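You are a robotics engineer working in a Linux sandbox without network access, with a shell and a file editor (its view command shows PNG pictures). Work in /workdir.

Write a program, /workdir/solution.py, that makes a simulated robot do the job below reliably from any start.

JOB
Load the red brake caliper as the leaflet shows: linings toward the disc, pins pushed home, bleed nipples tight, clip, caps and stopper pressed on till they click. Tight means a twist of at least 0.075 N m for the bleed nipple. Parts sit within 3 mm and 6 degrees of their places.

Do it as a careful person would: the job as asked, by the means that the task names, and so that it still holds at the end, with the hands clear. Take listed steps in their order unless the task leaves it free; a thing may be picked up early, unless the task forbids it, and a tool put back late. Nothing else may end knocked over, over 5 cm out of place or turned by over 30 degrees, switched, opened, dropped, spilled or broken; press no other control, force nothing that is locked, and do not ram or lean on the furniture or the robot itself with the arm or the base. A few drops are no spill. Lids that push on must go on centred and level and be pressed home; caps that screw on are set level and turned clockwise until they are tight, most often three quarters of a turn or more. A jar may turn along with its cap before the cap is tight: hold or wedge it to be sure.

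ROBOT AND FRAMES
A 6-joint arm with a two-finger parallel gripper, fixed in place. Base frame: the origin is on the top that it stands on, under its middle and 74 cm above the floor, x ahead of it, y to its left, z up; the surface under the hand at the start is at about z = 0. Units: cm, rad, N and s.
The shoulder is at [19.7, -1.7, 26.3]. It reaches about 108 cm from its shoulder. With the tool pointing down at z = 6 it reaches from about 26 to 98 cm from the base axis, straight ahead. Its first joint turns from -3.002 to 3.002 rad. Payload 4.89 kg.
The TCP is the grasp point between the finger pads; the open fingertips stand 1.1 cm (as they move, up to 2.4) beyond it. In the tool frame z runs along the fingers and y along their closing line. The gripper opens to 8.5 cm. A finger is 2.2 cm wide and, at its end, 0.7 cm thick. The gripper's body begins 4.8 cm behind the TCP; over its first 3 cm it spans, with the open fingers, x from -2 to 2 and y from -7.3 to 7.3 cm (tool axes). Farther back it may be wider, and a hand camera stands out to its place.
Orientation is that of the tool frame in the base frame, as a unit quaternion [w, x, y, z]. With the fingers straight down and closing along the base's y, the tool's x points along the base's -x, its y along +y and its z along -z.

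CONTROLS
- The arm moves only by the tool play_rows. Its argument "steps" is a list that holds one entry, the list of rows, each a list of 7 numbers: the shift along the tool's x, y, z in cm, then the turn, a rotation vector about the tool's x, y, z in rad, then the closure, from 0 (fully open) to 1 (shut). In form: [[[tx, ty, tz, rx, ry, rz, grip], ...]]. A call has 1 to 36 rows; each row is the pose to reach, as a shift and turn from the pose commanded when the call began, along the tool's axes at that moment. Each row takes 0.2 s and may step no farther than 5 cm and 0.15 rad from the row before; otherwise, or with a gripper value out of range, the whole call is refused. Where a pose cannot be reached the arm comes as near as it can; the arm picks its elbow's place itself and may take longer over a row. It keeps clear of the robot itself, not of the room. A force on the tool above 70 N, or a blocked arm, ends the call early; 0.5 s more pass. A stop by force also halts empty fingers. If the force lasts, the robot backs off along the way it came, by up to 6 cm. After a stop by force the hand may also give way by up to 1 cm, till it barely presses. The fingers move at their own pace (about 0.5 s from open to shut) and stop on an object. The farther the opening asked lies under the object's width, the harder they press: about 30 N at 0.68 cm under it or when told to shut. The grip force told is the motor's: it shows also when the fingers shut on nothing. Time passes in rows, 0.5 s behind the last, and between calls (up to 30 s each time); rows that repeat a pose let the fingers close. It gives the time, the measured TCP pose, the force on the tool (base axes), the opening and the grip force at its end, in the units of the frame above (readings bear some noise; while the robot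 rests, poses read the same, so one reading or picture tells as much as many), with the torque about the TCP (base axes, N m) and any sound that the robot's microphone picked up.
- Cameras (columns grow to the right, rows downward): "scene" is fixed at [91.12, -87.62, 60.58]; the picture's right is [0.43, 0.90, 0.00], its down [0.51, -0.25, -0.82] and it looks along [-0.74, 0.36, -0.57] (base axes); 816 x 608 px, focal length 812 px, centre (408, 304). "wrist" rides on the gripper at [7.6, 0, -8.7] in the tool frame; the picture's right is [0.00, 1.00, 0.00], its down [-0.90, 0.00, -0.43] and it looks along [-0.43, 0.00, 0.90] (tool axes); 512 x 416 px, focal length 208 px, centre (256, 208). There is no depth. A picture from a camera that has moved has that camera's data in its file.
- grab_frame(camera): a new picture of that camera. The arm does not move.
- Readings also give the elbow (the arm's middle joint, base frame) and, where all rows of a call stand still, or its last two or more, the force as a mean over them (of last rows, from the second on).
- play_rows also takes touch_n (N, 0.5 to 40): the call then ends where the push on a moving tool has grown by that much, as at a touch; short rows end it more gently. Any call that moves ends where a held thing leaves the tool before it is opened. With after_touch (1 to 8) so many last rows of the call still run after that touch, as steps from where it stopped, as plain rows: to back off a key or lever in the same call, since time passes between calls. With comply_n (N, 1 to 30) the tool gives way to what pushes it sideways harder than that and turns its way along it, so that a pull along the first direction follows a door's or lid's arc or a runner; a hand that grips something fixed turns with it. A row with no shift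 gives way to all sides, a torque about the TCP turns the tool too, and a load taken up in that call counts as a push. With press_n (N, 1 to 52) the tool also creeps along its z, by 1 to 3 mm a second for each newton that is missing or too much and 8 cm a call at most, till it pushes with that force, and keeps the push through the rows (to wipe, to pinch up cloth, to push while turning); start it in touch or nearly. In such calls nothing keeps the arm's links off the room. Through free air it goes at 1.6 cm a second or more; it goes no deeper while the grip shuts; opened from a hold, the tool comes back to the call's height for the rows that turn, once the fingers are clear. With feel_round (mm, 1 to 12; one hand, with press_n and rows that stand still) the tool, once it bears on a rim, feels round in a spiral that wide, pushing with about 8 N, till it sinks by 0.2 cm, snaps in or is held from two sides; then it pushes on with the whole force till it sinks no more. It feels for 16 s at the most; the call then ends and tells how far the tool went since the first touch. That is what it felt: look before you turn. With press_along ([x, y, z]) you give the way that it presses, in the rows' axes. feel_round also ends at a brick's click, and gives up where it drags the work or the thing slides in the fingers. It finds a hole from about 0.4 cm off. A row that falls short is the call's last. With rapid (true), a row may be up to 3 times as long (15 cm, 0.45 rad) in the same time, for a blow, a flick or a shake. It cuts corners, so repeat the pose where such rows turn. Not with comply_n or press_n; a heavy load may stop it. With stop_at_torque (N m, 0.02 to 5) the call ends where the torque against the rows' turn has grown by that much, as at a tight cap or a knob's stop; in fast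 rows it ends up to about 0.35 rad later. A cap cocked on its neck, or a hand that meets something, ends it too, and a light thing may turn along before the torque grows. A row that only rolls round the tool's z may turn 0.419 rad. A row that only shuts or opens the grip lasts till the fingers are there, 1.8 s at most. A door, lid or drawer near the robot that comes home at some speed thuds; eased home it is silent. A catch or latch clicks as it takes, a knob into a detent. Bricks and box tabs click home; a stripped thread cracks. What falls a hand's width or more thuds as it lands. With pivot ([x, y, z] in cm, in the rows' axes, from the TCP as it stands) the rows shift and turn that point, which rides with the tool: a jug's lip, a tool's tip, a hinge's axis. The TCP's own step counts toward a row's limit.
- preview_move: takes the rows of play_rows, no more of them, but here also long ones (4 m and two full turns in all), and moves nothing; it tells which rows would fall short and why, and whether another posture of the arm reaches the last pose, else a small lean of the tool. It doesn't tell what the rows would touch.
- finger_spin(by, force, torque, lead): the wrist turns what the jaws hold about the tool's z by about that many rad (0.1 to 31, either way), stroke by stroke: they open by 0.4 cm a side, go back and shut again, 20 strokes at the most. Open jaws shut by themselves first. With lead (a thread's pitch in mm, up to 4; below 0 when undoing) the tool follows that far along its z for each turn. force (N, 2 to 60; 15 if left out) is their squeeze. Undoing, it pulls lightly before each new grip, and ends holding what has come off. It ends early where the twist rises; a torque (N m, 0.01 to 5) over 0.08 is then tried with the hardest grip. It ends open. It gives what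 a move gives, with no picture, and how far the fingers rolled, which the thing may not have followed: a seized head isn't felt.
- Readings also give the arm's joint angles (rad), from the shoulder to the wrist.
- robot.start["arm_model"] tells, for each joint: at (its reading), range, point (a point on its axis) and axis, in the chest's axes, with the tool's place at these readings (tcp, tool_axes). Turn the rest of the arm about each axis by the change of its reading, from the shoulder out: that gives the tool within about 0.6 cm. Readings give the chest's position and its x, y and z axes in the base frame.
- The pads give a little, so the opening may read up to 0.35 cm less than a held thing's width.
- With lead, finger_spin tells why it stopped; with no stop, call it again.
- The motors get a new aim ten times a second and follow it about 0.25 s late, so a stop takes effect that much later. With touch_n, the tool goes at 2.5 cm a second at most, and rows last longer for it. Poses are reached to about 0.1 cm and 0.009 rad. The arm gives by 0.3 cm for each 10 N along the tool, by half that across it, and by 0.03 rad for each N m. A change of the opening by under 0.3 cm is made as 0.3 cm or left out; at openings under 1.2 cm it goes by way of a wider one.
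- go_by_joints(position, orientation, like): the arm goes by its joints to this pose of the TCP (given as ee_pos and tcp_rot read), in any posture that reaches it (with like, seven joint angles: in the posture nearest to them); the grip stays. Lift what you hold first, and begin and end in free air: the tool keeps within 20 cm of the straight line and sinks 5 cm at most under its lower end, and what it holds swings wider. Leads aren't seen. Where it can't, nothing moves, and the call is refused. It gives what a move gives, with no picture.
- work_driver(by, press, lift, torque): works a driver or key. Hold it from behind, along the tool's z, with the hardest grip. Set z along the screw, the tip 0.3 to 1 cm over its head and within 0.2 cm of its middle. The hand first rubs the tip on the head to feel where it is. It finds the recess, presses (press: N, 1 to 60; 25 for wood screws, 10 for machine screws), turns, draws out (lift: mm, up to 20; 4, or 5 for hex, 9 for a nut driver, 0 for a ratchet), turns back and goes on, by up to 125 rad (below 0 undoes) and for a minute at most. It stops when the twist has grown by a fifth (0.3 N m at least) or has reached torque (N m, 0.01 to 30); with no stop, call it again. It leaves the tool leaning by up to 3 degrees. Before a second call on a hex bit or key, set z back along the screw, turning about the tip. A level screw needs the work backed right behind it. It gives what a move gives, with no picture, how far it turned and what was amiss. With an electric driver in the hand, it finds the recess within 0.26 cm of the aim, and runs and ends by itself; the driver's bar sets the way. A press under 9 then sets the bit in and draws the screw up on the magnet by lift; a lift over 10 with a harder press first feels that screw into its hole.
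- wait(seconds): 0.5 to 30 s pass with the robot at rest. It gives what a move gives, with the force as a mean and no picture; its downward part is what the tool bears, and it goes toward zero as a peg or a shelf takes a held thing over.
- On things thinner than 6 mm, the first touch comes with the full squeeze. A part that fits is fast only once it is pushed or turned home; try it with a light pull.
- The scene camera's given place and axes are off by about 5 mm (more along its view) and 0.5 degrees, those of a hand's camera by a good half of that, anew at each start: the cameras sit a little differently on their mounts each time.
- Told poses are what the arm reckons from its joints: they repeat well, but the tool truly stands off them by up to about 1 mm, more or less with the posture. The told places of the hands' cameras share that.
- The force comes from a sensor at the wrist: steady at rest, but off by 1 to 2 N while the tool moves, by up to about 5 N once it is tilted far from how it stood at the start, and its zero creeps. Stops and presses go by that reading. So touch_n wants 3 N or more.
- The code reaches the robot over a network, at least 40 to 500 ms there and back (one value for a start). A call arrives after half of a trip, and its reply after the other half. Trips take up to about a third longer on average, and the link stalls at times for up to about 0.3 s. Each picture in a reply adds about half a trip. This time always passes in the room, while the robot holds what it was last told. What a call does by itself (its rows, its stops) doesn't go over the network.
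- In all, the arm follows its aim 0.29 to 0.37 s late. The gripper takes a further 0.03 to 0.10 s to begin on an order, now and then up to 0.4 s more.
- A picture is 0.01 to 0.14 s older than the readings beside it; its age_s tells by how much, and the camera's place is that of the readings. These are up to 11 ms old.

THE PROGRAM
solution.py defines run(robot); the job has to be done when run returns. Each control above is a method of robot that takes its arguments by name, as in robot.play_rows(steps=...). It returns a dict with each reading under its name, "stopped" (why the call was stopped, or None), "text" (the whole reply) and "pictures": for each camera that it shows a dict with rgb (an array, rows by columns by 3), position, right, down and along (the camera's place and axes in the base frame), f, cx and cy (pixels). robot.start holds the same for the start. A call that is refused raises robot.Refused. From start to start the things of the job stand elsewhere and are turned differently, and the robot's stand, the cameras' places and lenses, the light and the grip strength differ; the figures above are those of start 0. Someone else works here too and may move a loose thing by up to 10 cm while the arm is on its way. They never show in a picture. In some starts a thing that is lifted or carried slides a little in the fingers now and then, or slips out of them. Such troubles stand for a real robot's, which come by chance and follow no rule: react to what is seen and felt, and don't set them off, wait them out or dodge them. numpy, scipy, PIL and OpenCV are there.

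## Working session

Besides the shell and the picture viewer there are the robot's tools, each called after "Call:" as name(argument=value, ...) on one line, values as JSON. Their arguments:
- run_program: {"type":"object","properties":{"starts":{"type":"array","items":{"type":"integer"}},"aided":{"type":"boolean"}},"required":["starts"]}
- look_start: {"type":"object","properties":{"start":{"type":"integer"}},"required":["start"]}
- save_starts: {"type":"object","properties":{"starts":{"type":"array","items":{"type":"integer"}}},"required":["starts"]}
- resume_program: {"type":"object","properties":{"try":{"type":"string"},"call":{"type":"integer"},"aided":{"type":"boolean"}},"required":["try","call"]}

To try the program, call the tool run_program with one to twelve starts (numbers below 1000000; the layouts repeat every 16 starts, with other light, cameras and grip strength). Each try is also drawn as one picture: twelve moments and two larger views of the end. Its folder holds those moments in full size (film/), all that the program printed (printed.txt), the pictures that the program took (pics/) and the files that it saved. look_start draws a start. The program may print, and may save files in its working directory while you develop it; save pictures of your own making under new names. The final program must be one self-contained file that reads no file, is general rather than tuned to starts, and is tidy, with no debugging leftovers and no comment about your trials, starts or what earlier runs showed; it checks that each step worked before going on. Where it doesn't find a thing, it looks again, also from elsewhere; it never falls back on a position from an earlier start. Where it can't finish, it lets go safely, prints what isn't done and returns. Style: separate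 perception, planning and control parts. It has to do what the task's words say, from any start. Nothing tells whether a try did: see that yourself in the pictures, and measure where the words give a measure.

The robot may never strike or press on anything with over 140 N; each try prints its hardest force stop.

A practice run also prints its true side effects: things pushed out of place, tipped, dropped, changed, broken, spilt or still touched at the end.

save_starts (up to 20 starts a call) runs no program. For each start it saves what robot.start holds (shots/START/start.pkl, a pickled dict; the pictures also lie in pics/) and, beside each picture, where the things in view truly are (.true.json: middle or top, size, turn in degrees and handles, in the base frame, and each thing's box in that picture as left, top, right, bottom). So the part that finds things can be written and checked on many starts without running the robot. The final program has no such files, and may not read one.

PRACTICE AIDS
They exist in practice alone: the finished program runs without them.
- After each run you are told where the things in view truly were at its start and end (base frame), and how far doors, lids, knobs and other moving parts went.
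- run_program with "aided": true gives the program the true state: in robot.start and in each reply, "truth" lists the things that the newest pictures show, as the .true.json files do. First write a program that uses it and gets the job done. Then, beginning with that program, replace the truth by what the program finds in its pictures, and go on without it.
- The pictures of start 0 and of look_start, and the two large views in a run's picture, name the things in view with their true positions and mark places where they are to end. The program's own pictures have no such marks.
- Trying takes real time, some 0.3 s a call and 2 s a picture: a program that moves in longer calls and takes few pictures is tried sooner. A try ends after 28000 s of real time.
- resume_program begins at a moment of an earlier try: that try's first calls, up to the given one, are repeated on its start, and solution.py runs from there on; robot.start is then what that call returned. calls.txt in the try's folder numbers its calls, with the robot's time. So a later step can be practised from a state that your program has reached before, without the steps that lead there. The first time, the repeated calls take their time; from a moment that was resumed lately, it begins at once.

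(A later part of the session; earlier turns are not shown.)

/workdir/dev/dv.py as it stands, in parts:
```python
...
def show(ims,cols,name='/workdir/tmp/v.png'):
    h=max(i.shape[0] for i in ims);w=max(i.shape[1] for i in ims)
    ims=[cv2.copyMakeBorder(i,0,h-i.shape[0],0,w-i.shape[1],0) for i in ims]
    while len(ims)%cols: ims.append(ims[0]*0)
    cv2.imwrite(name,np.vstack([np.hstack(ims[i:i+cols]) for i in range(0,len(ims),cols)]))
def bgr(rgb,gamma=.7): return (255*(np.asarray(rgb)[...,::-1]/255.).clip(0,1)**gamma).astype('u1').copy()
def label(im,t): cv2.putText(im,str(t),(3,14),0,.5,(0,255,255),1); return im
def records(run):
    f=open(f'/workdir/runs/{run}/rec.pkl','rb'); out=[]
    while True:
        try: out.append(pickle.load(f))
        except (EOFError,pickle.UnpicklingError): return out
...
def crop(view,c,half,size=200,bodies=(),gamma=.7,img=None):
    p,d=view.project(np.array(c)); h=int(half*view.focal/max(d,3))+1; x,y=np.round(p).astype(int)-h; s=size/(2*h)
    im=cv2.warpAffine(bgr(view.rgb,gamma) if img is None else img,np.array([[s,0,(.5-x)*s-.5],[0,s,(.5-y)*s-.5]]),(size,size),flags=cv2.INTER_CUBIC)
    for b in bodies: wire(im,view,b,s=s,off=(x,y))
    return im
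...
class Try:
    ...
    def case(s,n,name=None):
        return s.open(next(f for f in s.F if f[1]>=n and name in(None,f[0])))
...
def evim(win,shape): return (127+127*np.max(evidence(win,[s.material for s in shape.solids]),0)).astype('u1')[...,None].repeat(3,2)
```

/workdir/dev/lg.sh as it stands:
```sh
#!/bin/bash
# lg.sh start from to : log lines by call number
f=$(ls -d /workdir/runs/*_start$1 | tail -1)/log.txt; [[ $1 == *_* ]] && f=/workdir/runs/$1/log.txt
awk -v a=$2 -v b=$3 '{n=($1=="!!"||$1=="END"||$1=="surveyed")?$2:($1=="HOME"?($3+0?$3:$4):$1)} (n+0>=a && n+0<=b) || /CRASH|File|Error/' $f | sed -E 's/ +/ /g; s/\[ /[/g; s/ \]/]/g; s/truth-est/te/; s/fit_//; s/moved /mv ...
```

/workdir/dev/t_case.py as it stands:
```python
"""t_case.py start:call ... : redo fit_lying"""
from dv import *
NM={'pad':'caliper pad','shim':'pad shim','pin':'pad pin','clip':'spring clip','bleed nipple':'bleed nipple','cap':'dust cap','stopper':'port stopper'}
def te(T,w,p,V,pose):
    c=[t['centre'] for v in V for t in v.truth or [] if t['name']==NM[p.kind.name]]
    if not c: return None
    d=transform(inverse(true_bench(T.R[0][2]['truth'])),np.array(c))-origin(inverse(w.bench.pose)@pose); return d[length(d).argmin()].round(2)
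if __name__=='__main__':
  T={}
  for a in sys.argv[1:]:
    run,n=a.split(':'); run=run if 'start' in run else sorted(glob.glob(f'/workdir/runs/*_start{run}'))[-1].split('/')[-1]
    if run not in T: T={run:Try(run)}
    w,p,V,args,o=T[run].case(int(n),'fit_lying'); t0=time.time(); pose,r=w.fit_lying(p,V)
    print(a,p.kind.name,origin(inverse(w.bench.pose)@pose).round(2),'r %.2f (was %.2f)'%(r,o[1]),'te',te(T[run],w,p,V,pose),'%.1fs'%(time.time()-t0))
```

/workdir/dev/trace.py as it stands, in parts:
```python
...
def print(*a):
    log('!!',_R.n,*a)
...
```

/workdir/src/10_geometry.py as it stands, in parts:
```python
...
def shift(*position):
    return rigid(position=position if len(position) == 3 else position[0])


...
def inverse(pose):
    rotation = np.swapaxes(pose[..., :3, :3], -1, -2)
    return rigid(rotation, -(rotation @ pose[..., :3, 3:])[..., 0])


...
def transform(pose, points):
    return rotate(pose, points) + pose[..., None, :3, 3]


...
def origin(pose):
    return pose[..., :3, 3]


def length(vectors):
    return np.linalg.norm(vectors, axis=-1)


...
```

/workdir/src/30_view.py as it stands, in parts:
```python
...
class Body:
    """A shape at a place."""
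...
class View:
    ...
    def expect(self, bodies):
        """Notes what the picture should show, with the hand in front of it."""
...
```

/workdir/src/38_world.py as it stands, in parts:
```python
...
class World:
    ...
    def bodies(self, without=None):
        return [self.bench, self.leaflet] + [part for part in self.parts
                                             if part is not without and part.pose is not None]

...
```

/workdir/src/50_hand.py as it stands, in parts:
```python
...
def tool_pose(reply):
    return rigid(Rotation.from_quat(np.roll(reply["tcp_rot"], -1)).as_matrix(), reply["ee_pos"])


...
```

```bash
cd /workdir; cat dev/rec.py dev/dv.py; cat dev/t_hold.py | head -50
```

```text
# ---------------- dev only ----------------
import pickle as _pk, builtins as _b, time as _t
np.set_printoptions(precision=2,suppress=True,linewidth=190)
def log(*a):
    with open('log.txt','a') as f: _b.print(*a,file=f)
class Rec:
    def __init__(s,r):
        s.r=r; s.start=r.start; s.Refused=r.Refused; s.f=open('rec.pkl','wb'); _pk.dump(('start',{},r.start),s.f); s.n=0; s.tag=''; s.last=r.start; s.truth=r.start.get('truth')
    def __getattr__(s,name):
        def call(**kw):
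            s.n+=1
            try: o=getattr(s.r,name)(**kw)
            except s.Refused as e:
                _pk.dump((name,dict(kw,tag=s.tag),str(e)),s.f); s.f.flush(); raise
            _pk.dump((name,dict(kw,tag=s.tag),dict(o)),s.f); s.f.flush()
            if 'clock' in o: s.last=o
            if o.get('truth') is not None: s.truth=o['truth']
            return o
        return call
"""dev helpers: load the source parts into one namespace"""
import glob,os,pickle,sys,time
import numpy as np,cv2
np.set_printoptions(precision=3,suppress=True,linewidth=170)
for _f in sorted(glob.glob('/workdir/src/*.py')): exec(compile(open(_f).read(),_f,'exec'))
if os.path.exists('/workdir/tmp/v.png'): os.remove('/workdir/tmp/v.png')
def show(ims,cols,name='/workdir/tmp/v.png'):
    h=max(i.shape[0] for i in ims);w=max(i.shape[1] for i in ims)
    ims=[cv2.copyMakeBorder(i,0,h-i.shape[0],0,w-i.shape[1],0) for i in ims]
    while len(ims)%cols: ims.append(ims[0]*0)
    cv2.imwrite(name,np.vstack([np.hstack(ims[i:i+cols]) for i in range(0,len(ims),cols)]))
def bgr(rgb,gamma=.7): return (255*(np.asarray(rgb)[...,::-1]/255.).clip(0,1)**gamma).astype('u1').copy()
def label(im,t): cv2.putText(im,str(t),(3,14),0,.5,(0,255,255),1); return im
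def records(run):
    f=open(f'/workdir/runs/{run}/rec.pkl','rb'); out=[]
    while True:
        try: out.append(pickle.load(f))
        except (EOFError,pickle.UnpicklingError): return out
DATA=[f'011_start{k}' for k in (32,33,34,35,36,37,38,39,40,42,43)]+[f'013_start{k}' for k in range(44,49)]
def true_bench(T):
    pins=[t for t in T if t['name']=='pad pin']; yaw=pins[0]['yaw']*DEG
    B=turn(Z,yaw); O=np.mean(np.unique([t['centre'] for t in pins],axis=0),0)-B[:3,:3]@[16.81,6.4,0]; O[2]=0; return shift(O)@B
def load(run,mount=np.eye(4)):
    R=records(run); st=R[0][2]; V=[]; last=st
    for n,k,o in R[1:]:
        if isinstance(o,str): continue
        if 'ee_pos' in o: last=o
        if n=='grab_frame' and 'wrist' in o['pictures']:
            v=View(o['pictures']['wrist'],[Body(gripper(round(min(last['opening'],8.5),1)),tool_pose(last))],mount); v.tag=k['tag']; v.truth=o.get('truth'); v.tool=tool_pose(last); V.append(v)
    return st,V
def wire(im,view,body,col=(0,255,0),s=1,off=(0,0)):
    e=body.shape.edges; eye=transform(inverse(body.pose),origin(view.camera)[None])[0]
    a,b=(dot(e[:,k:k+3],eye-e[:,:3])>0 for k in(6,9)); e=e[(a!=b)|(a&(e[:,13]>0))]; e=e[~self_hidden(body.shape,eye,e[:,:3])]
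    p,d=view.project(transform(body.pose,e[:,:3]))
    for q in ((p[d>1]+.5-off)*s-.5): cv2.circle(im,tuple(np.round(q*8).astype(int)),5,col,-1,cv2.LINE_AA,3)
    return im
def crop(view,c,half,size=200,bodies=(),gamma=.7,img=None):
    p,d=view.project(np.array(c)); h=int(half*view.focal/max(d,3))+1; x,y=np.round(p).astype(int)-h; s=size/(2*h)
    im=cv2.warpAffine(bgr(view.rgb,gamma) if img is None else img,np.array([[s,0,(.5-x)*s-.5],[0,s,(.5-y)*s-.5]]),(size,size),flags=cv2.INTER_CUBIC)
    for b in bodies: wire(im,view,b,s=s,off=(x,y))
    return im
SH={'dust cap':CAP,'bleed nipple':NIPPLE,'spring clip':CLIP,'port stopper':STOPPER,'caliper pad':PAD,'pad shim':SHIM,'pad pin':PIN}
def setup(run):
    m,P=pickle.load(open('/workdir/tmp/cal.pkl','rb'))[run]; st,V=load(run,m); B=P
    fixed=[Body(BENCH,P)]+[Body(PAD,B@shift(-18.5,v,4.05)) for v in(-4.1,.7)]+[Body(SHIM,B@shift(-18.5,v,4.6)) for v in(5.7,9.9)]+[Body(PIN,B@shift(u,6.4,2.3)@turn(X,np.pi/2)) for u in(15,18.6)]
    tb=table_colour([copy.copy(v).expect(fixed) for v in V if v.tag in('top','cal')],B)
    for v in V: v.table=tb
    return st,V,B,fixed
def fits(run):
    f=open(f'/workdir/runs/{run}/fits.pkl','rb'); out=[]
    while True:
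        try: out.append(pickle.load(f))
        except (EOFError,pickle.UnpicklingError): return out
class Try:
    def __init__(s,run): s.run=run; s.R=records(run); s.F=fits(run)
    def view(s,i,w):
        last=next(o for n,k,o in s.R[i::-1] if not isinstance(o,str) and 'ee_pos' in o); o=s.R[i][2]
        cam,=o['pictures']; v=View(o['pictures'][cam],[Body(gripper(round(min(last['opening'],8.5),1)),tool_pose(last))],*((w.mount,w.table) if cam=='wrist' else w.scene)); v.truth=o.get('truth'); v.tool=tool_pose(last); return v
    def case(s,n,name=None):
        return s.open(next(f for f in s.F if f[1]>=n and name in(None,f[0])))
    def open(s,f):
        name,n,st,ip,ids,a,o=f; w=World(st['bench']); w.leaflet=Body(LEAFLET,st['leaf']); w.mount,w.table,w.scene=st['mount'],st['table'],st.get('scene')
        for p,q in zip(w.parts,st['parts']): p.pose=q
        return w,w.parts[ip],[s.view(i,w) for i in ids],a,o
def evim(win,shape): return (127+127*np.max(evidence(win,[s.material for s in shape.solids]),0)).astype('u1')[...,None].repeat(3,2)
from t_case import *
ims=[]; E={}
for s in (0,1,3,4,6,7,8):
    T=Try(f'019_start{s}'); ov=None
    for f in T.F:
        if f[0]!='hold': continue
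        n=f[1]; w,p,V,(tool,width),o=T.open(f)
        if ov is None:
            ov=View(T.R[0][2]['pictures']['scene']); w0=World(w.bench.pose); w0.leaflet=w.leaflet; w0.learn_scene(ov,spot_bench(ov)[0])
        sv=View(T.R[n][2]['pictures']['scene'],V[0].hand,inverse(ov.told)@ov.camera,ov.table)
        if p.kind.name=='pad': p.pose=next(T.open(g)[1].pose for g in T.F if g[0]=='fit_held' and g[1]==n-1)
        line='%d:%d %s '%(s,n,p.kind.name); tr=min((t for t in V[0].truth if t['name']==NM[p.kind.name]),key=lambda t:length(np.array(t['centre'])-origin(p.pose)))
        tl=lambda q:abs(np.degrees(np.arccos(q[2,2]))-tr.get('tilt',0))
        line+='%s %.0f'%(te(T,w,p,V,p.pose),tl(p.pose)); e=[length(te(T,w,p,V,p.pose))]
        for vs in ([sv],[V[0],sv]):
            q,r=w.fit_held(p,vs,tool,width); line+=' | %s %.0f r%.2f'%(te(T,w,p,V,q),tl(q),r); e+=[length(te(T,w,p,V,q))]
        E.setdefault(p.kind.name,[]).append(e)
        if max(e)>.25 or p.kind.name=='pin': print(line)
for k,e in E.items(): print(k,np.mean(e,0),np.max(e,0))
```

```bash
cd /workdir/dev; cat t_case.py; cat > t_slide.py <<'E'
from dv import *
NM={'pad':'caliper pad','shim':'pad shim','pin':'pad pin','clip':'spring clip','bleed nipple':'bleed nipple','cap':'dust cap','stopper':'port stopper'}
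import collections
stat=collections.Counter()
for run in sorted(glob.glob('/workdir/runs/0%s_start*'%sys.argv[1])):
    run=run.split('/')[-1]; R=records(run); truth=R[0][2].get('truth'); last=R[0][2]; held=None; grip=0
    for i,(n,k,o) in enumerate(R[1:],1):
        if isinstance(o,str): continue
        if 'ee_pos' in o: last=o
        if n=='play_rows':
            g=k['steps'][0][-1][6]
            if g==1 and grip<1 and o['opening']>.12 and truth:
                T=tool_pose(o); pads=origin(T@shift(0,0,1.9)); c=[t for t in truth if t['name'] in NM.values()]
                t=min(c,key=lambda t:length(np.array(t['centre'])-pads)-{'caliper pad':2.5,'pad shim':3,'pad pin':3.5}.get(t['name'],0)); held=(t['name'],transform(inverse(T),np.array([t['centre']]))[0],i); stat[t['name']]+=1; prev=held[1]; dirs=[inverse(T)[:3,:3]@-Z]
            if g<1: held=None
            if held and 'left the tool' in str(o['stopped']): print(run,i,held[0],'DROP w',o['opening'],'since',held[2]); stat[held[0],'drop']+=1; held=None
            grip=g
        if o.get('truth') is not None:
            truth=o['truth']
            if held:
                T=tool_pose(last); c=[transform(inverse(T),np.array([t['centre']]))[0] for t in truth if t['name']==held[0]]
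                if not c: continue
                p=min(c,key=lambda p:length(p-prev)); d=p-prev; gv=inverse(T)[:3,:3]@-Z
                if np.hypot(d[0],d[2])>.2 and length(d)<3: print(run,i,held[0],'since',held[2],'d',d.round(2),'g',gv.round(2),'g0',dirs[-1].round(2),'at',prev.round(1)); stat[held[0],'slid']+=1
                prev=p; dirs.append(gv)
    del R
print(stat)
E
python3 t_slide.py 20; python3 t_slide.py 19 | tail -30
```

```text
"""t_case.py start:call ... : redo fit_lying"""
from dv import *
NM={'pad':'caliper pad','shim':'pad shim','pin':'pad pin','clip':'spring clip','bleed nipple':'bleed nipple','cap':'dust cap','stopper':'port stopper'}
def te(T,w,p,V,pose):
    c=[t['centre'] for v in V for t in v.truth or [] if t['name']==NM[p.kind.name]]
    if not c: return None
    d=transform(inverse(true_bench(T.R[0][2]['truth'])),np.array(c))-origin(inverse(w.bench.pose)@pose); return d[length(d).argmin()].round(2)
if __name__=='__main__':
  T={}
  for a in sys.argv[1:]:
    run,n=a.split(':'); run=run if 'start' in run else sorted(glob.glob(f'/workdir/runs/*_start{run}'))[-1].split('/')[-1]
    if run not in T: T={run:Try(run)}
    w,p,V,args,o=T[run].case(int(n),'fit_lying'); t0=time.time(); pose,r=w.fit_lying(p,V)
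    print(a,p.kind.name,origin(inverse(w.bench.pose)@pose).round(2),'r %.2f (was %.2f)'%(r,o[1]),'te',te(T[run],w,p,V,pose),'%.1fs'%(time.time()-t0))
020_start0 47 caliper pad since 43 d [ 0.07 -0.17  0.8 ] g [0.01 0.   1.  ] g0 [ 0.01 -0.03  1.  ] at [-0.   0.1  3.3]
020_start0 138 pad shim DROP w 0.0 since 137
020_start0 242 pad pin since 235 d [ 0.01 -0.   -0.67] g [-0.03  0.    1.  ] g0 [-0.03  0.    1.  ] at [-4.3 -0.   1.9]
020_start0 244 pad pin since 235 d [ 0.16 -0.01 -0.81] g [-0.03  0.    1.  ] g0 [-0.03  0.    1.  ] at [-4.3 -0.1  1.2]
020_start0 245 pad pin since 235 d [ 0.6  -0.   -1.04] g [-0.03  0.    1.  ] g0 [-0.03  0.    1.  ] at [-4.2 -0.1  0.4]
020_start0 287 pad shim since 286 d [0.5  0.03 2.42] g [0.19 0.   0.98] g0 [0.19 0.   0.98] at [-3.   1.3  3.7]
020_start0 293 pad shim since 286 d [ 0.36 -0.02 -1.58] g [-0.26  0.    0.97] g0 [-0.25  0.    0.97] at [-11.2   2.5   2.9]
020_start0 295 pad shim since 286 d [ 0.68 -0.17  0.24] g [-0.26  0.    0.97] g0 [-0.26  0.    0.97] at [-10.8   2.5   1.3]
020_start0 296 pad shim since 286 d [1.9  0.02 0.5 ] g [-0.26  0.    0.97] g0 [-0.26  0.    0.97] at [-10.2   2.3   1.6]
020_start0 348 pad pin since 347 d [-0.06 -0.02  2.52] g [-0.01  0.    1.  ] g0 [-0.01  0.    1.  ] at [-0.1  2.4  3.4]
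020_start0 350 pad pin since 347 d [0.39 0.06 0.21] g [-0.01 -0.    1.  ] g0 [-0.01  0.    1.  ] at [-0.1  2.3  5.9]
020_start0 352 pad pin since 347 d [ 0.12 -0.05 -1.45] g [-0.  0.  1.] g0 [-0.01 -0.    1.  ] at [0.3 2.4 6.1]
020_start0 354 pad pin since 347 d [-0.01  0.04 -1.08] g [-0.01 -0.    1.  ] g0 [-0.01 -0.    1.  ] at [0.4 2.3 4.7]
020_start0 463 bleed nipple since 460 d [ 0.06  0.11 -0.25] g [0.47 0.   0.88] g0 [-0.86  0.    0.52] at [-0.7 -0.1  2.1]
020_start0 821 port stopper DROP w 0.0 since 820
020_start1 132 pad shim DROP w 0.0 since 131
020_start1 426 pad pin since 425 d [-1.17 -0.02  2.21] g [-0.47  0.    0.88] g0 [-0.47  0.    0.88] at [-4.6 -1.9  0.3]
020_start1 430 pad pin since 425 d [ 0.07  0.01 -1.49] g [-0.06  0.    1.  ] g0 [-0.06  0.    1.  ] at [ -5.3 -14.6  -1.4]
020_start1 432 pad pin since 425 d [ 0.1   0.02 -1.27] g [-0.06  0.    1.  ] g0 [-0.06  0.    1.  ] at [ -5.2 -14.6  -2.9]
020_start1 684 dust cap since 666 d [-0.12  0.03 -0.19] g [-0.03 -0.    1.  ] g0 [-0.03  0.    1.  ] at [0.1 0.  2.4]
020_start1 715 dust cap since 715 d [ 0.28  0.14 -0.12] g [-0.86 -0.    0.52] g0 [-0.86 -0.    0.52] at [-0.9 -0.1  2.3]
020_start2 137 pad shim DROP w 0.0 since 136
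020_start2 168 pad shim since 160 d [-0.05 -0.    0.68] g [-0. -0.  1.] g0 [-0. -0.  1.] at [ 0.1 -0.1  5.1]
020_start2 324 pad pin since 323 d [0.02 0.01 2.47] g [0.01 0.01 1.  ] g0 [0.01 0.01 1.  ] at [-0.  -2.3  3.5]
020_start2 326 pad pin since 323 d [1.73 0.6  1.01] g [ 0. -0.  1.] g0 [0.01 0.01 1.  ] at [-0.  -2.3  6. ]
020_start2 327 pad pin since 323 d [-1.26 -0.68 -0.7 ] g [0. 0. 1.] g0 [ 0. -0.  1.] at [ 1.7 -1.7  7. ]
020_start2 329 pad pin since 323 d [-0.03  0.03 -1.49] g [0. 0. 1.] g0 [0. 0. 1.] at [ 0.5 -2.4  6.3]
020_start2 331 pad pin since 323 d [ 0.04 -0.04 -1.17] g [0. 0. 1.] g0 [0. 0. 1.] at [ 0.4 -2.4  4.8]
020_start2 360 bleed nipple since 360 d [ 0.4  -0.08  0.39] g [-0.69  0.    0.72] g0 [-0.69  0.    0.72] at [-0.4  0.   2.8]
020_start2 653 pad pin since 652 d [-0.51 -0.59  2.36] g [-0.2  -0.23  0.95] g0 [-0.2  -0.23  0.95] at [-4.1  1.7  2.1]
020_start2 657 pad pin since 652 d [-0.78  0.    1.1 ] g [0.31 0.   0.95] g0 [ 0.26 -0.    0.97] at [ -5.4 -14.5  -0.7]
020_start2 659 pad pin since 652 d [-0.45 -0.03 -1.48] g [0.31 0.   0.95] g0 [0.31 0.   0.95] at [ -6.2 -14.5   0.4]
020_start2 661 pad pin since 652 d [-0.4   0.   -1.17] g [0.31 0.   0.95] g0 [0.31 0.   0.95] at [ -6.6 -14.5  -1.1]
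020_start4 47 caliper pad DROP w 0.0 since 43
020_start4 139 pad shim since 138 d [-1.21 -0.02  1.56] g [-0.58 -0.01  0.82] g0 [-0.58 -0.01  0.81] at [ 1.  -0.1  3.8]
020_start4 352 pad shim since 349 d [ 0.06 -0.13  0.23] g [-0.56 -0.43  0.7 ] g0 [0.72 0.02 0.69] at [-0.8  0.1  3. ]
020_start4 1273 port stopper DROP w 0.0 since 1270
020_start4 1309 port stopper since 1302 d [ 0.49 -0.05  1.09] g [0.4  0.   0.92] g0 [0.4  0.   0.92] at [0.  0.  2.2]
020_start6 49 caliper pad since 45 d [0.01 0.13 0.27] g [0.   0.01 1.  ] g0 [ 0.   -0.04  1.  ] at [-0.  -0.1  3.3]
020_start6 91 caliper pad since 87 d [-0.05  0.04  0.72] g [-0.01  0.    1.  ] g0 [-0.   -0.02  1.  ] at [-0.  -0.1  3.2]
020_start6 132 pad shim since 129 d [ 0.06 -0.04  0.42] g [-0.  0.  1.] g0 [0. 0. 1.] at [-0.   0.   5.1]
020_start6 138 pad shim since 129 d [-0.06 -0.07  0.22] g [0. 0. 1.] g0 [-0.  0.  1.] at [0.  0.  5.5]
020_start6 144 pad shim DROP w 0.0 since 143
020_start6 901 port stopper DROP w 0.0 since 898
020_start7 168 pad shim DROP w 0.0 since 165
020_start7 1682 pad pin DROP w 0.0 since 1639
020_start8 142 pad shim DROP w 0.0 since 141
020_start8 179 pad shim DROP w 0.0 since 170
020_start8 335 bleed nipple DROP w 0.0 since 332
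020_start8 418 bleed nipple since 415 d [0.06 0.14 0.23] g [-0.26 -0.    0.97] g0 [-0.28 -0.    0.96] at [-0.5 -0.1  2. ]
Counter({'bleed nipple': 33, 'pad pin': 25, 'dust cap': 25, 'pad shim': 24, ('pad pin', 'slid'): 19, 'port stopper': 19, 'caliper pad': 17, ('pad shim', 'slid'): 9, ('pad shim', 'drop'): 7, 'spring clip': 6, ('caliper pad', 'slid'): 3, ('bleed nipple', 'slid'): 3, ('port stopper', 'drop'): 3, ('dust cap', 'slid'): 2, ('caliper pad', 'drop'): 1, ('port stopper', 'slid'): 1, ('pad pin', 'drop'): 1, ('bleed nipple', 'drop'): 1})
019_start0 113 pad shim since 109 d [-0.02 -0.03  0.53] g [0. 0. 1.] g0 [0.01 0.   1.  ] at [-0.1  0.2  5.3]
019_start0 146 pad shim since 142 d [0.   0.03 0.29] g [0. 0. 1.] g0 [0. 0. 1.] at [0.2 0.2 5.2]
019_start4 114 pad shim since 110 d [0.01 0.07 0.22] g [-0.01  0.    1.  ] g0 [-0.03 -0.01  1.  ] at [ 0.1 -0.   5.2]
019_start7 79 caliper pad DROP w 0.0 since 78
019_start7 163 pad shim DROP w 0.0 since 159
019_start8 83 caliper pad since 79 d [ 0.1  -0.06  0.56] g [0. 0. 1.] g0 [-0.   -0.03  1.  ] at [0.  0.1 3.3]
Counter({'caliper pad': 17, 'pad shim': 15, 'pad pin': 6, ('pad shim', 'slid'): 3, ('caliper pad', 'drop'): 1, ('pad shim', 'drop'): 1, ('caliper pad', 'slid'): 1})
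```

```bash
cd /workdir; dev/lg.sh 0 788 900 140; echo; dev/lg.sh 4 1258 1440 140 | grep -v blocked; echo;  dev/lg.sh 6 887 1112 140 | grep -v blocked
```

```text
 793 lying stopper [7.93 14.05 0.88] z [1. 0.09 -0.02] r=0.73 mv0.06 2deg te [0.04 -0.02 0.02] t90
 793 grasp [9.86 14.23 2.74] tilt 31 w1.7 o3.1 
 796 in_place stopper [7.94 14.03 0.87] z [1. 0.09 -0.02] r=0.6 mv0.03 0deg te [0.03 0.01 0.03] t90
 801 held stopper [6.97 14. 3.01] z [0.99 0.09 -0.14] r=0.29 mv1.06 7deg te [1. 0.04 0.29] t90
 801 place None w1.67
 801 place [-6. -15. 0.85] gap None tilt 23 w1.67
 803 held stopper [-6.07 -14.98 3.56] z [-0.71 -0.71 0.01] r=0.64 mv0.05 0deg te [-0.66 -0.68 0.44] t81
 814 lying stopper [-6.79 -15.91 0.94] z [-0.65 -0.76 0.03] r=0.79 mv1.24 5deg te [-0.01 0.04 -0.04] t90
 814 grasp [-7.99 -17.31 2.89] tilt 28 w1.7 o3.1 
 817 in_place stopper [-6.8 -15.88 0.94] z [-0.65 -0.76 0.03] r=0.69 mv0.04 0deg te [-0.01 0. -0.04] t90
!! 821 stopper: it slipped out of the fingers
 829 lying stopper [-3.2 -12.9 0.89] z [-0.52 -0.82 0.24] r=0.41 mv4.94 16deg te [-0.49 -0.28 0.01] t90
 829 grasp [-3.89 -13.98 2.8] tilt 16 w1.7 o3.1 
 832 in_place stopper [-3.21 -12.88 0.9] z [-0.53 -0.81 0.24] r=0.24 mv0.03 0deg te [-0.49 -0.31 -0.] t90
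!! 835 stopper: the fingers missed it
 844 lying stopper [-3.31 -12.89 0.91] z [0.56 -0.83 -0.03] r=0.77 mv0.12 68deg te [0.04 -0.02 -0.01] t90
 844 grasp [-2.22 -14.51 2.75] tilt 32 w1.7 o3.1 
 849 in_place stopper [-3.29 -12.92 0.92] z [0.56 -0.83 -0.03] r=0.7 mv0.03 0deg te [0.02 0.01 -0.02] t90
 854 held stopper [-3.29 -12.91 3.37] z [0.56 -0.83 -0.03] r=0.54 mv0.01 0deg te [0.02 0. -0.07] t89
 854 place [-5.5 -3.7 7.65] gap 0.15 tilt 60 w1.67
 857 held stopper [-5.49 -3.69 10.45] z [0. -0. 1.] r=0.16 mv0.08 0deg te [0.1 -0.02 -0.05] t3
 872 lying stopper [-5.46 -3.75 8.45] z [-0.03 0.02 -1.] r=0.61 mv0.76 180deg te [-0. -0.03 -0.85] t0
 872 in_place stopper [-5.49 -3.72 7.55] z [0.01 -0.01 1.] r=0.82 mv0.17 1deg te [0.03 -0.06 0.05] t0
 878 blocked 0.73 before [-5.46 -3.67 11.2] F[0.6 0.2 1.9] w0.00
 885 heard snap
 886 press [-5.53 -3.64 11.05] clicks 4
 887 poke [-5.5 -3.7 11.07] True gap 0.00
 895 lying stopper [-5.52 -3.72 8.31] z [0.03 -0.01 -1.] r=0.62 mv0.82 178deg te [-0.01 0.01 -0.81] t0
 895 in_place stopper [-5.5 -3.72 7.47] z [-0.02 0. 1.] r=0.79 mv0.04 1deg te [-0.03 0.01 0.03] t0
HOME stopper 895 t=1863 gap -0.03
END 896 t=1866 cpu 169

 1263 lying stopper [25.56 -4.06 0.86] z [-0.1 0.99 -0.] r=0.72 mv0.03 4deg te [0.05 -0.04 -0.06] t90
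 1263 grasp [26.25 -3.98 2.53] tilt 0 w2.3 o3.7 stages
 1267 in_place stopper [25.57 -4.07 0.87] z [-0.1 0.99 -0.] r=0.71 mv0.02 0deg te [0.04 -0.03 -0.07] t90
 1272 held stopper [25.61 -4.11 3.39] z [-0.11 0.99 -0.] r=0.7 mv0.06 0deg te [-0. 0.01 0.01] t90
 1272 place [-6. -15. 1.35] gap None tilt 0 w2.39
!! 1273 stopper: it slipped out of the fingers
 1281 lying stopper [17.67 -10.42 1.19] z [-0.2 0.47 0.86] r=-0.62 mv6.09 59deg te [8.34 9.92 -0.29] t90
 1290 candidates stopper [26. -0.5 0.9] 0.52
 1296 lying stopper [26.01 -0.52 0.83] z [-0.85 -0.53 -0.06] r=0.72 mv0.08 6deg te [-0. 0.02 0.07] t90
 1296 grasp [26.84 -0. 2.79] tilt 26 w1.7 o2.4 stages
 1299 in_place stopper [26. -0.53 0.85] z [-0.84 -0.53 -0.06] r=0.49 mv0.02 1deg te [0.01 0.03 0.05] t90
 1304 held stopper [25.26 -0.96 2.94] z [-0.85 -0.53 0.05] r=0.19 mv0.98 7deg te [0.75 0.46 0.36] t90
 1304 place [-6. -15. 0.85] gap None tilt 23 w1.68
 1306 held stopper [-6.04 -14.97 3.49] z [-0.71 0.71 -0.] r=0.14 mv0.01 0deg te [0.65 -0.63 0.41] t93
 1319 lying stopper [-4.81 -15.09 0.93] z [-0.62 0.79 0.02] r=0.72 mv1.34 9deg te [0.02 -0.01 -0.13] t90
 1319 grasp [-5.96 -13.64 2.87] tilt 29 w1.7 o3.1 
 1323 in_place stopper [-4.84 -15.12 0.92] z [-0.62 0.78 0.03] r=0.55 mv0.04 0deg te [0.05 0.02 -0.12] t90
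 1328 held stopper [-4.3 -15.72 3.08] z [-0.62 0.78 -0.1] r=0.12 mv0.84 7deg te [-0.49 0.62 0.22] t90
 1328 place None w1.68
 1328 place [-6. -15. 0.85] gap None tilt 23 w1.68
 1331 held stopper [-5.99 -14.93 3.47] z [0. -1. -0.01] r=0.48 mv0.03 0deg te [0. -0.77 0.23] t85
 1343 lying stopper [-6. -16.06 0.94] z [0. -1. 0.03] r=0.7 mv1.05 2deg te [0.01 0.06 -0.04] t90
 1343 grasp [-5.99 -17.9 2.89] tilt 28 w1.7 o3.1 
 1346 in_place stopper [-5.97 -16.04 0.94] z [0. -1. 0.03] r=0.67 mv0.03 0deg te [-0.02 0.04 -0.04] t90
 1351 held stopper [-6.03 -15.1 3.09] z [0. -0.99 -0.12] r=0.44 mv1.05 9deg te [0.04 -0.9 0.21] t89
 1351 place None w1.68
 1351 place [-6. -15. 0.85] gap None tilt 21 w1.68
 1353 held stopper [-6.05 -14.97 3.54] z [1. 0. 0.] r=0.18 mv0.05 0deg te [0.86 0.07 0.46] t83
 1364 lying stopper [-4.67 -14.69 0.89] z [1. -0.02 -0.01] r=0.73 mv1.40 1deg te [0.08 -0.01 -0.09] t90
 1364 grasp [-2.76 -14.72 2.78] tilt 30 w1.7 o3.1 
 1367 in_place stopper [-4.67 -14.7 0.88] z [1. -0.01 -0.] r=0.55 mv0.01 0deg te [0.08 -0. -0.08] t90
 1372 held stopper [-5.58 -14.71 3.07] z [1. -0.01 -0.1] r=-0.01 mv0.95 5deg te [0.99 0.01 0.23] t90
 1372 place [-5.5 -3.7 7.65] gap 0.15 tilt 65 w1.68
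 1375 held stopper [-5.94 -3.31 9.54] z [-0.02 0.02 1.] r=0.6 mv0.99 2deg te [0.65 -0.59 1.66] t6
 1375 place None w1.68
 1375 place [-6. -15. 0.85] gap None tilt 23 w1.68
 1378 held stopper [-5.95 -14.93 3.68] z [-0.7 -0.71 -0.06] r=0.62 mv0.18 3deg te [-1.14 -1.17 0.82] t83
 1378 place [-6. -15. 0.85] gap None tilt 20 w1.68
 1380 held stopper [-6.02 -14.98 3.59] z [-0.7 -0.71 -0.] r=0.61 mv0.00 0deg te [-1.07 -1.22 0.91] t79
 1391 lying stopper [-7.48 -16.48 0.94] z [-0.7 -0.71 -0.01] r=0.75 mv2.09 0deg te [-0.01 -0.02 -0.04] t90
 1391 grasp [-8.83 -17.84 2.82] tilt 30 w1.7 o3.1 
 1395 in_place stopper [-7.49 -16.48 0.93] z [-0.7 -0.71 -0.01] r=0.64 mv0.01 0deg te [-0. -0.02 -0.03] t90
 1400 held stopper [-7.55 -16.51 3.37] z [-0.7 -0.71 0.11] r=0.44 mv0.12 7deg te [0.16 0.11 -0.17] t90
 1400 place [-5.5 -3.7 7.65] gap 0.15 tilt 53 w1.68
 1403 held stopper [-5.48 -3.77 10.42] z [-0.01 0. 1.] r=0.19 mv0.08 0deg te [0.09 0.07 -0.22] t6
 1416 lying stopper [-5.47 -3.79 8.47] z [-0.13 0.08 -0.99] r=0.62 mv0.59 177deg te [-0.02 0.09 -0.87] t0
 1416 in_place stopper [-5.53 -3.73 7.58] z [0.01 -0.01 1.] r=0.81 mv0.30 1deg te [0.04 0.03 0.02] t0
 1430 heard snap
 1431 press [-5.52 -3.65 11.06] clicks 4
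 1432 poke [-5.5 -3.7 11.07] True gap 0.00
 1440 lying stopper [-5.52 -3.72 8.31] z [0.03 0.02 -1.] r=0.62 mv0.81 178deg te [0.03 0.02 -0.81] t0
 1440 in_place stopper [-5.51 -3.71 7.47] z [-0.01 -0.01 1.] r=0.83 mv0.03 1deg te [0.02 0.01 0.03] t0
HOME stopper 1440 t=2878 gap -0.03

 892 lying stopper [-14.31 -14.68 0.9] z [1. 0.04 -0.02] r=0.68 mv0.08 2deg te [0. -0.06 -0.] t90
 892 grasp [-12.38 -14.61 2.77] tilt 31 w1.7 o3.1 
 895 in_place stopper [-14.31 -14.7 0.9] z [1. 0.04 -0.02] r=0.6 mv0.02 0deg te [0. -0.04 0.] t90
 900 held stopper [-15.29 -14.71 3.13] z [0.99 0.04 -0.16] r=-0.04 mv1.04 9deg te [0.92 0.04 0.27] t90
 900 place None w1.68
 900 place [-6. -15. 0.85] gap None tilt 21 w1.68
!! 901 stopper: it slipped out of the fingers
 909 lying stopper [-13.3 -9.49 1.56] z [0. 0.46 -0.89] r=-0.22 mv5.06 156deg te [6.64 -8.51 -0.66] t90
 917 candidates stopper [-6.7 -18. 0.9] 0.53
 923 lying stopper [-6.61 -18.02 0.9] z [-0.65 0.75 -0.06] r=0.67 mv0.06 4deg te [-0.06 0.02 -0.] t90
 923 grasp [-7.74 -16.71 2.87] tilt 34 w1.7 o3.1 stages
 926 in_place stopper [-6.63 -18.02 0.88] z [-0.65 0.75 -0.08] r=0.6 mv0.03 1deg te [-0.04 0.02 0.02] t90
 931 held stopper [-5.91 -18.84 3.09] z [-0.64 0.74 -0.21] r=0.19 mv1.09 9deg te [-0.68 0.77 0.31] t90
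 931 place [-6. -15. 0.85] gap None tilt 21 w1.68
 934 held stopper [-6.04 -15.02 3.5] z [-0.71 -0.71 0.] r=0.56 mv0.01 0deg te [-0.7 -0.64 0.5] t78
 945 lying stopper [-7.04 -16.03 0.91] z [-0.7 -0.71 0.03] r=0.7 mv1.46 2deg te [0.02 0.09 -0.01] t90
 945 grasp [-8.33 -17.35 2.86] tilt 28 w1.7 o3.1 
 948 in_place stopper [-7.03 -16.02 0.91] z [-0.7 -0.71 0.03] r=0.62 mv0.02 0deg te [0.01 0.07 -0.01] t90
 953 held stopper [-7.02 -15.98 3.52] z [-0.7 -0.7 0.15] r=0.28 mv0.09 7deg te [0.07 0.1 -0.12] t90
 953 place [-5.5 -3.7 7.65] gap 0.15 tilt 53 w1.68
 955 held stopper [-5.32 -3.92 9.62] z [0.17 -0.16 0.97] r=0.24 mv0.81 14deg te [-0.21 0.07 0.58] t9
 955 place None w1.68
 955 place [-6. -15. 0.85] gap None tilt 23 w1.68
 958 held stopper [-5.24 -15.77 3.06] z [-0.7 0.71 -0.06] r=0.24 mv1.16 3deg te [-1.15 1.17 0.84] t84
 958 place [-6. -15. 0.85] gap None tilt 20 w1.68
 960 held stopper [-5.99 -14.98 3.52] z [-0.71 0.71 0.] r=0.33 mv0.02 0deg te [-1.1 1.08 0.88] t81
 972 lying stopper [-7.62 -13.36 0.94] z [-0.73 0.69 -0.01] r=0.68 mv2.27 2deg te [0.04 -0.04 -0.04] t90
 972 grasp [-9.01 -12.04 2.82] tilt 30 w1.7 o3.1 
 975 in_place stopper [-7.63 -13.36 0.9] z [-0.73 0.68 -0.] r=0.59 mv0.04 0deg te [0.05 -0.04 0.] t90
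 980 held stopper [-7.02 -13.88 3.06] z [-0.72 0.68 -0.09] r=0.13 mv0.85 5deg te [-0.56 0.48 0.24] t90
 980 place [-5.5 -3.7 7.65] gap 0.15 tilt 65 w1.68
 983 held stopper [-5.34 -4.24 9.54] z [0.01 -0.03 1.] r=0.22 mv0.99 2deg te [-0.27 0.88 1.56] t6
 983 place None w1.68
 983 place [-6. -15. 0.85] gap None tilt 23 w1.68
 985 held stopper [-6.06 -14.91 3.57] z [0.7 -0.71 -0.01] r=0.4 mv0.07 1deg te [1.02 -1.04 0.83] t82
 996 lying stopper [-4.53 -16.45 0.92] z [0.71 -0.71 -0.] r=0.58 mv2.11 0deg te [-0.01 0.01 -0.02] t90
 996 grasp [-3.18 -17.79 2.81] tilt 30 w1.7 o3.1 
 999 in_place stopper [-4.54 -16.45 0.9] z [0.71 -0.71 0.] r=0.62 mv0.02 0deg te [-0. 0.01 0.] t90
 1004 held stopper [-5.07 -15.9 3.11] z [0.71 -0.7 -0.12] r=0.25 mv0.85 7deg te [0.52 -0.54 0.29] t90
 1004 place None w1.68
 1004 place [-6. -15. 0.85] gap None tilt 23 w1.68
 1006 held stopper [-6.01 -15.03 3.55] z [1. -0. -0.] r=0.08 mv0.01 0deg te [0.76 0.01 0.35] t83
 1018 lying stopper [-4.91 -14.99 0.96] z [1. -0.01 0.02] r=0.72 mv1.06 3deg te [0.01 0.03 -0.06] t90
 1018 grasp [-3.06 -15.01 2.9] tilt 29 w1.7 o3.1 
 1021 in_place stopper [-4.91 -14.99 0.96] z [1. -0.01 0.02] r=-0.58 mv0.00 0deg te [8.78 0.46 -0.06] t90
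!! 1021 stopper: it has been moved
 1028 lying stopper [-6.1 -10.22 1.26] z [0.3 0.38 0.88] r=0.0 mv4.92 72deg te [9.97 -4.31 -0.36] t90
 1036 candidates stopper [3.9 -14.6 0.9] 0.55
 1042 lying stopper [3.88 -14.6 0.89] z [0.89 0.46 -0.03] r=0.62 mv0.04 1deg te [-0.01 0.07 0.01] t90
 1042 grasp [5.61 -13.71 2.74] tilt 31 w1.7 o3.1 
 1046 in_place stopper [3.88 -14.6 0.88] z [0.89 0.46 -0.02] r=0.56 mv0.01 0deg te [-0.01 0.07 0.02] t90
 1051 held stopper [3.04 -15.04 3.05] z [0.88 0.46 -0.14] r=0.02 mv1.05 7deg te [0.83 0.51 0.35] t90
 1051 place None w1.68
 1051 place [-6. -15. 0.85] gap None tilt 23 w1.68
 1053 held stopper [-6.03 -14.98 3.52] z [1. -0. 0.] r=0.08 mv0.01 0deg te [0.99 0.02 0.48] t82
 1065 lying stopper [-4.7 -16.05 0.92] z [1. -0.04 0.01] r=0.75 mv1.62 2deg te [0.02 0.04 -0.02] t90
 1065 grasp [-2.82 -16.13 2.83] tilt 30 w1.7 o3.1 
 1069 in_place stopper [-4.72 -16.08 0.93] z [1. -0.04 0.01] r=0.67 mv0.03 0deg te [0.04 0.06 -0.03] t90
 1074 held stopper [-4.69 -16.07 3.35] z [1. -0.04 0.01] r=0.48 mv0.02 0deg te [-0. 0.06 -0.05] t90
 1074 place [-5.5 -3.7 7.65] gap 0.15 tilt 60 w1.68
 1076 held stopper [-5.5 -3.71 10.48] z [-0.01 0. 1.] r=0.05 mv0.09 0deg te [0.04 0.06 -0.08] t1
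 1089 lying stopper [-5.46 -3.82 8.39] z [-0.03 0.12 -0.99] r=0.39 mv0.72 177deg te [-0. 0.18 -0.79] t0
 1089 in_place stopper [-5.5 -3.7 7.6] z [-0.01 -0. 1.] r=0.56 mv0.09 1deg te [0.04 0.06 0.] t0
 1102 heard snap
 1103 press [-5.61 -3.73 11.05] clicks 4
 1104 poke [-5.5 -3.7 11.07] True gap 0.00
 1112 lying stopper [-5.54 -3.77 8.35] z [0.07 0.13 -0.99] r=0.38 mv0.86 176deg te [0.01 0.06 -0.85] t0
 1112 in_place stopper [-5.5 -3.68 7.45] z [0.01 -0.01 1.] r=0.55 mv0.05 1deg te [-0.03 -0.03 0.05] t0
HOME stopper 1112 t=1934 gap -0.05
```

```bash
cd /workdir/dev; cat > vh.py <<'E'
"""vh.py run:call ... -> wrist crops while holding, with prior (green) and fit (red)"""
from dv import *
ims=[]; T={}
for a in sys.argv[1:]:
    run,n=a.split(':'); run=run if 'start' in run else sorted(glob.glob(f'/workdir/runs/*_start{run}'))[-1].split('/')[-1]
    if run not in T: T={run:Try(run)}
    w,p,V,args,o=T[run].case(int(n),'fit_held'); v=V[0].expect(w.bodies(p)); r=min(p.shape.radius*1.3+.9,4); c=origin(p.pose)
    ims+=[label(crop(v,c,r,260),a[-14:]),crop(v,c,r,260,[Body(p.shape,p.pose)],img=evim(v,p.shape)//3+bgr(v.rgb)//2),crop(v,c,r,260,[Body(p.shape,o[0])])]
show(ims,6)
E
python3 vh.py 0:801 0:857 0:384 0:462 0:325 0:723 6:900 6:1076
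```

```text
(no output)
```

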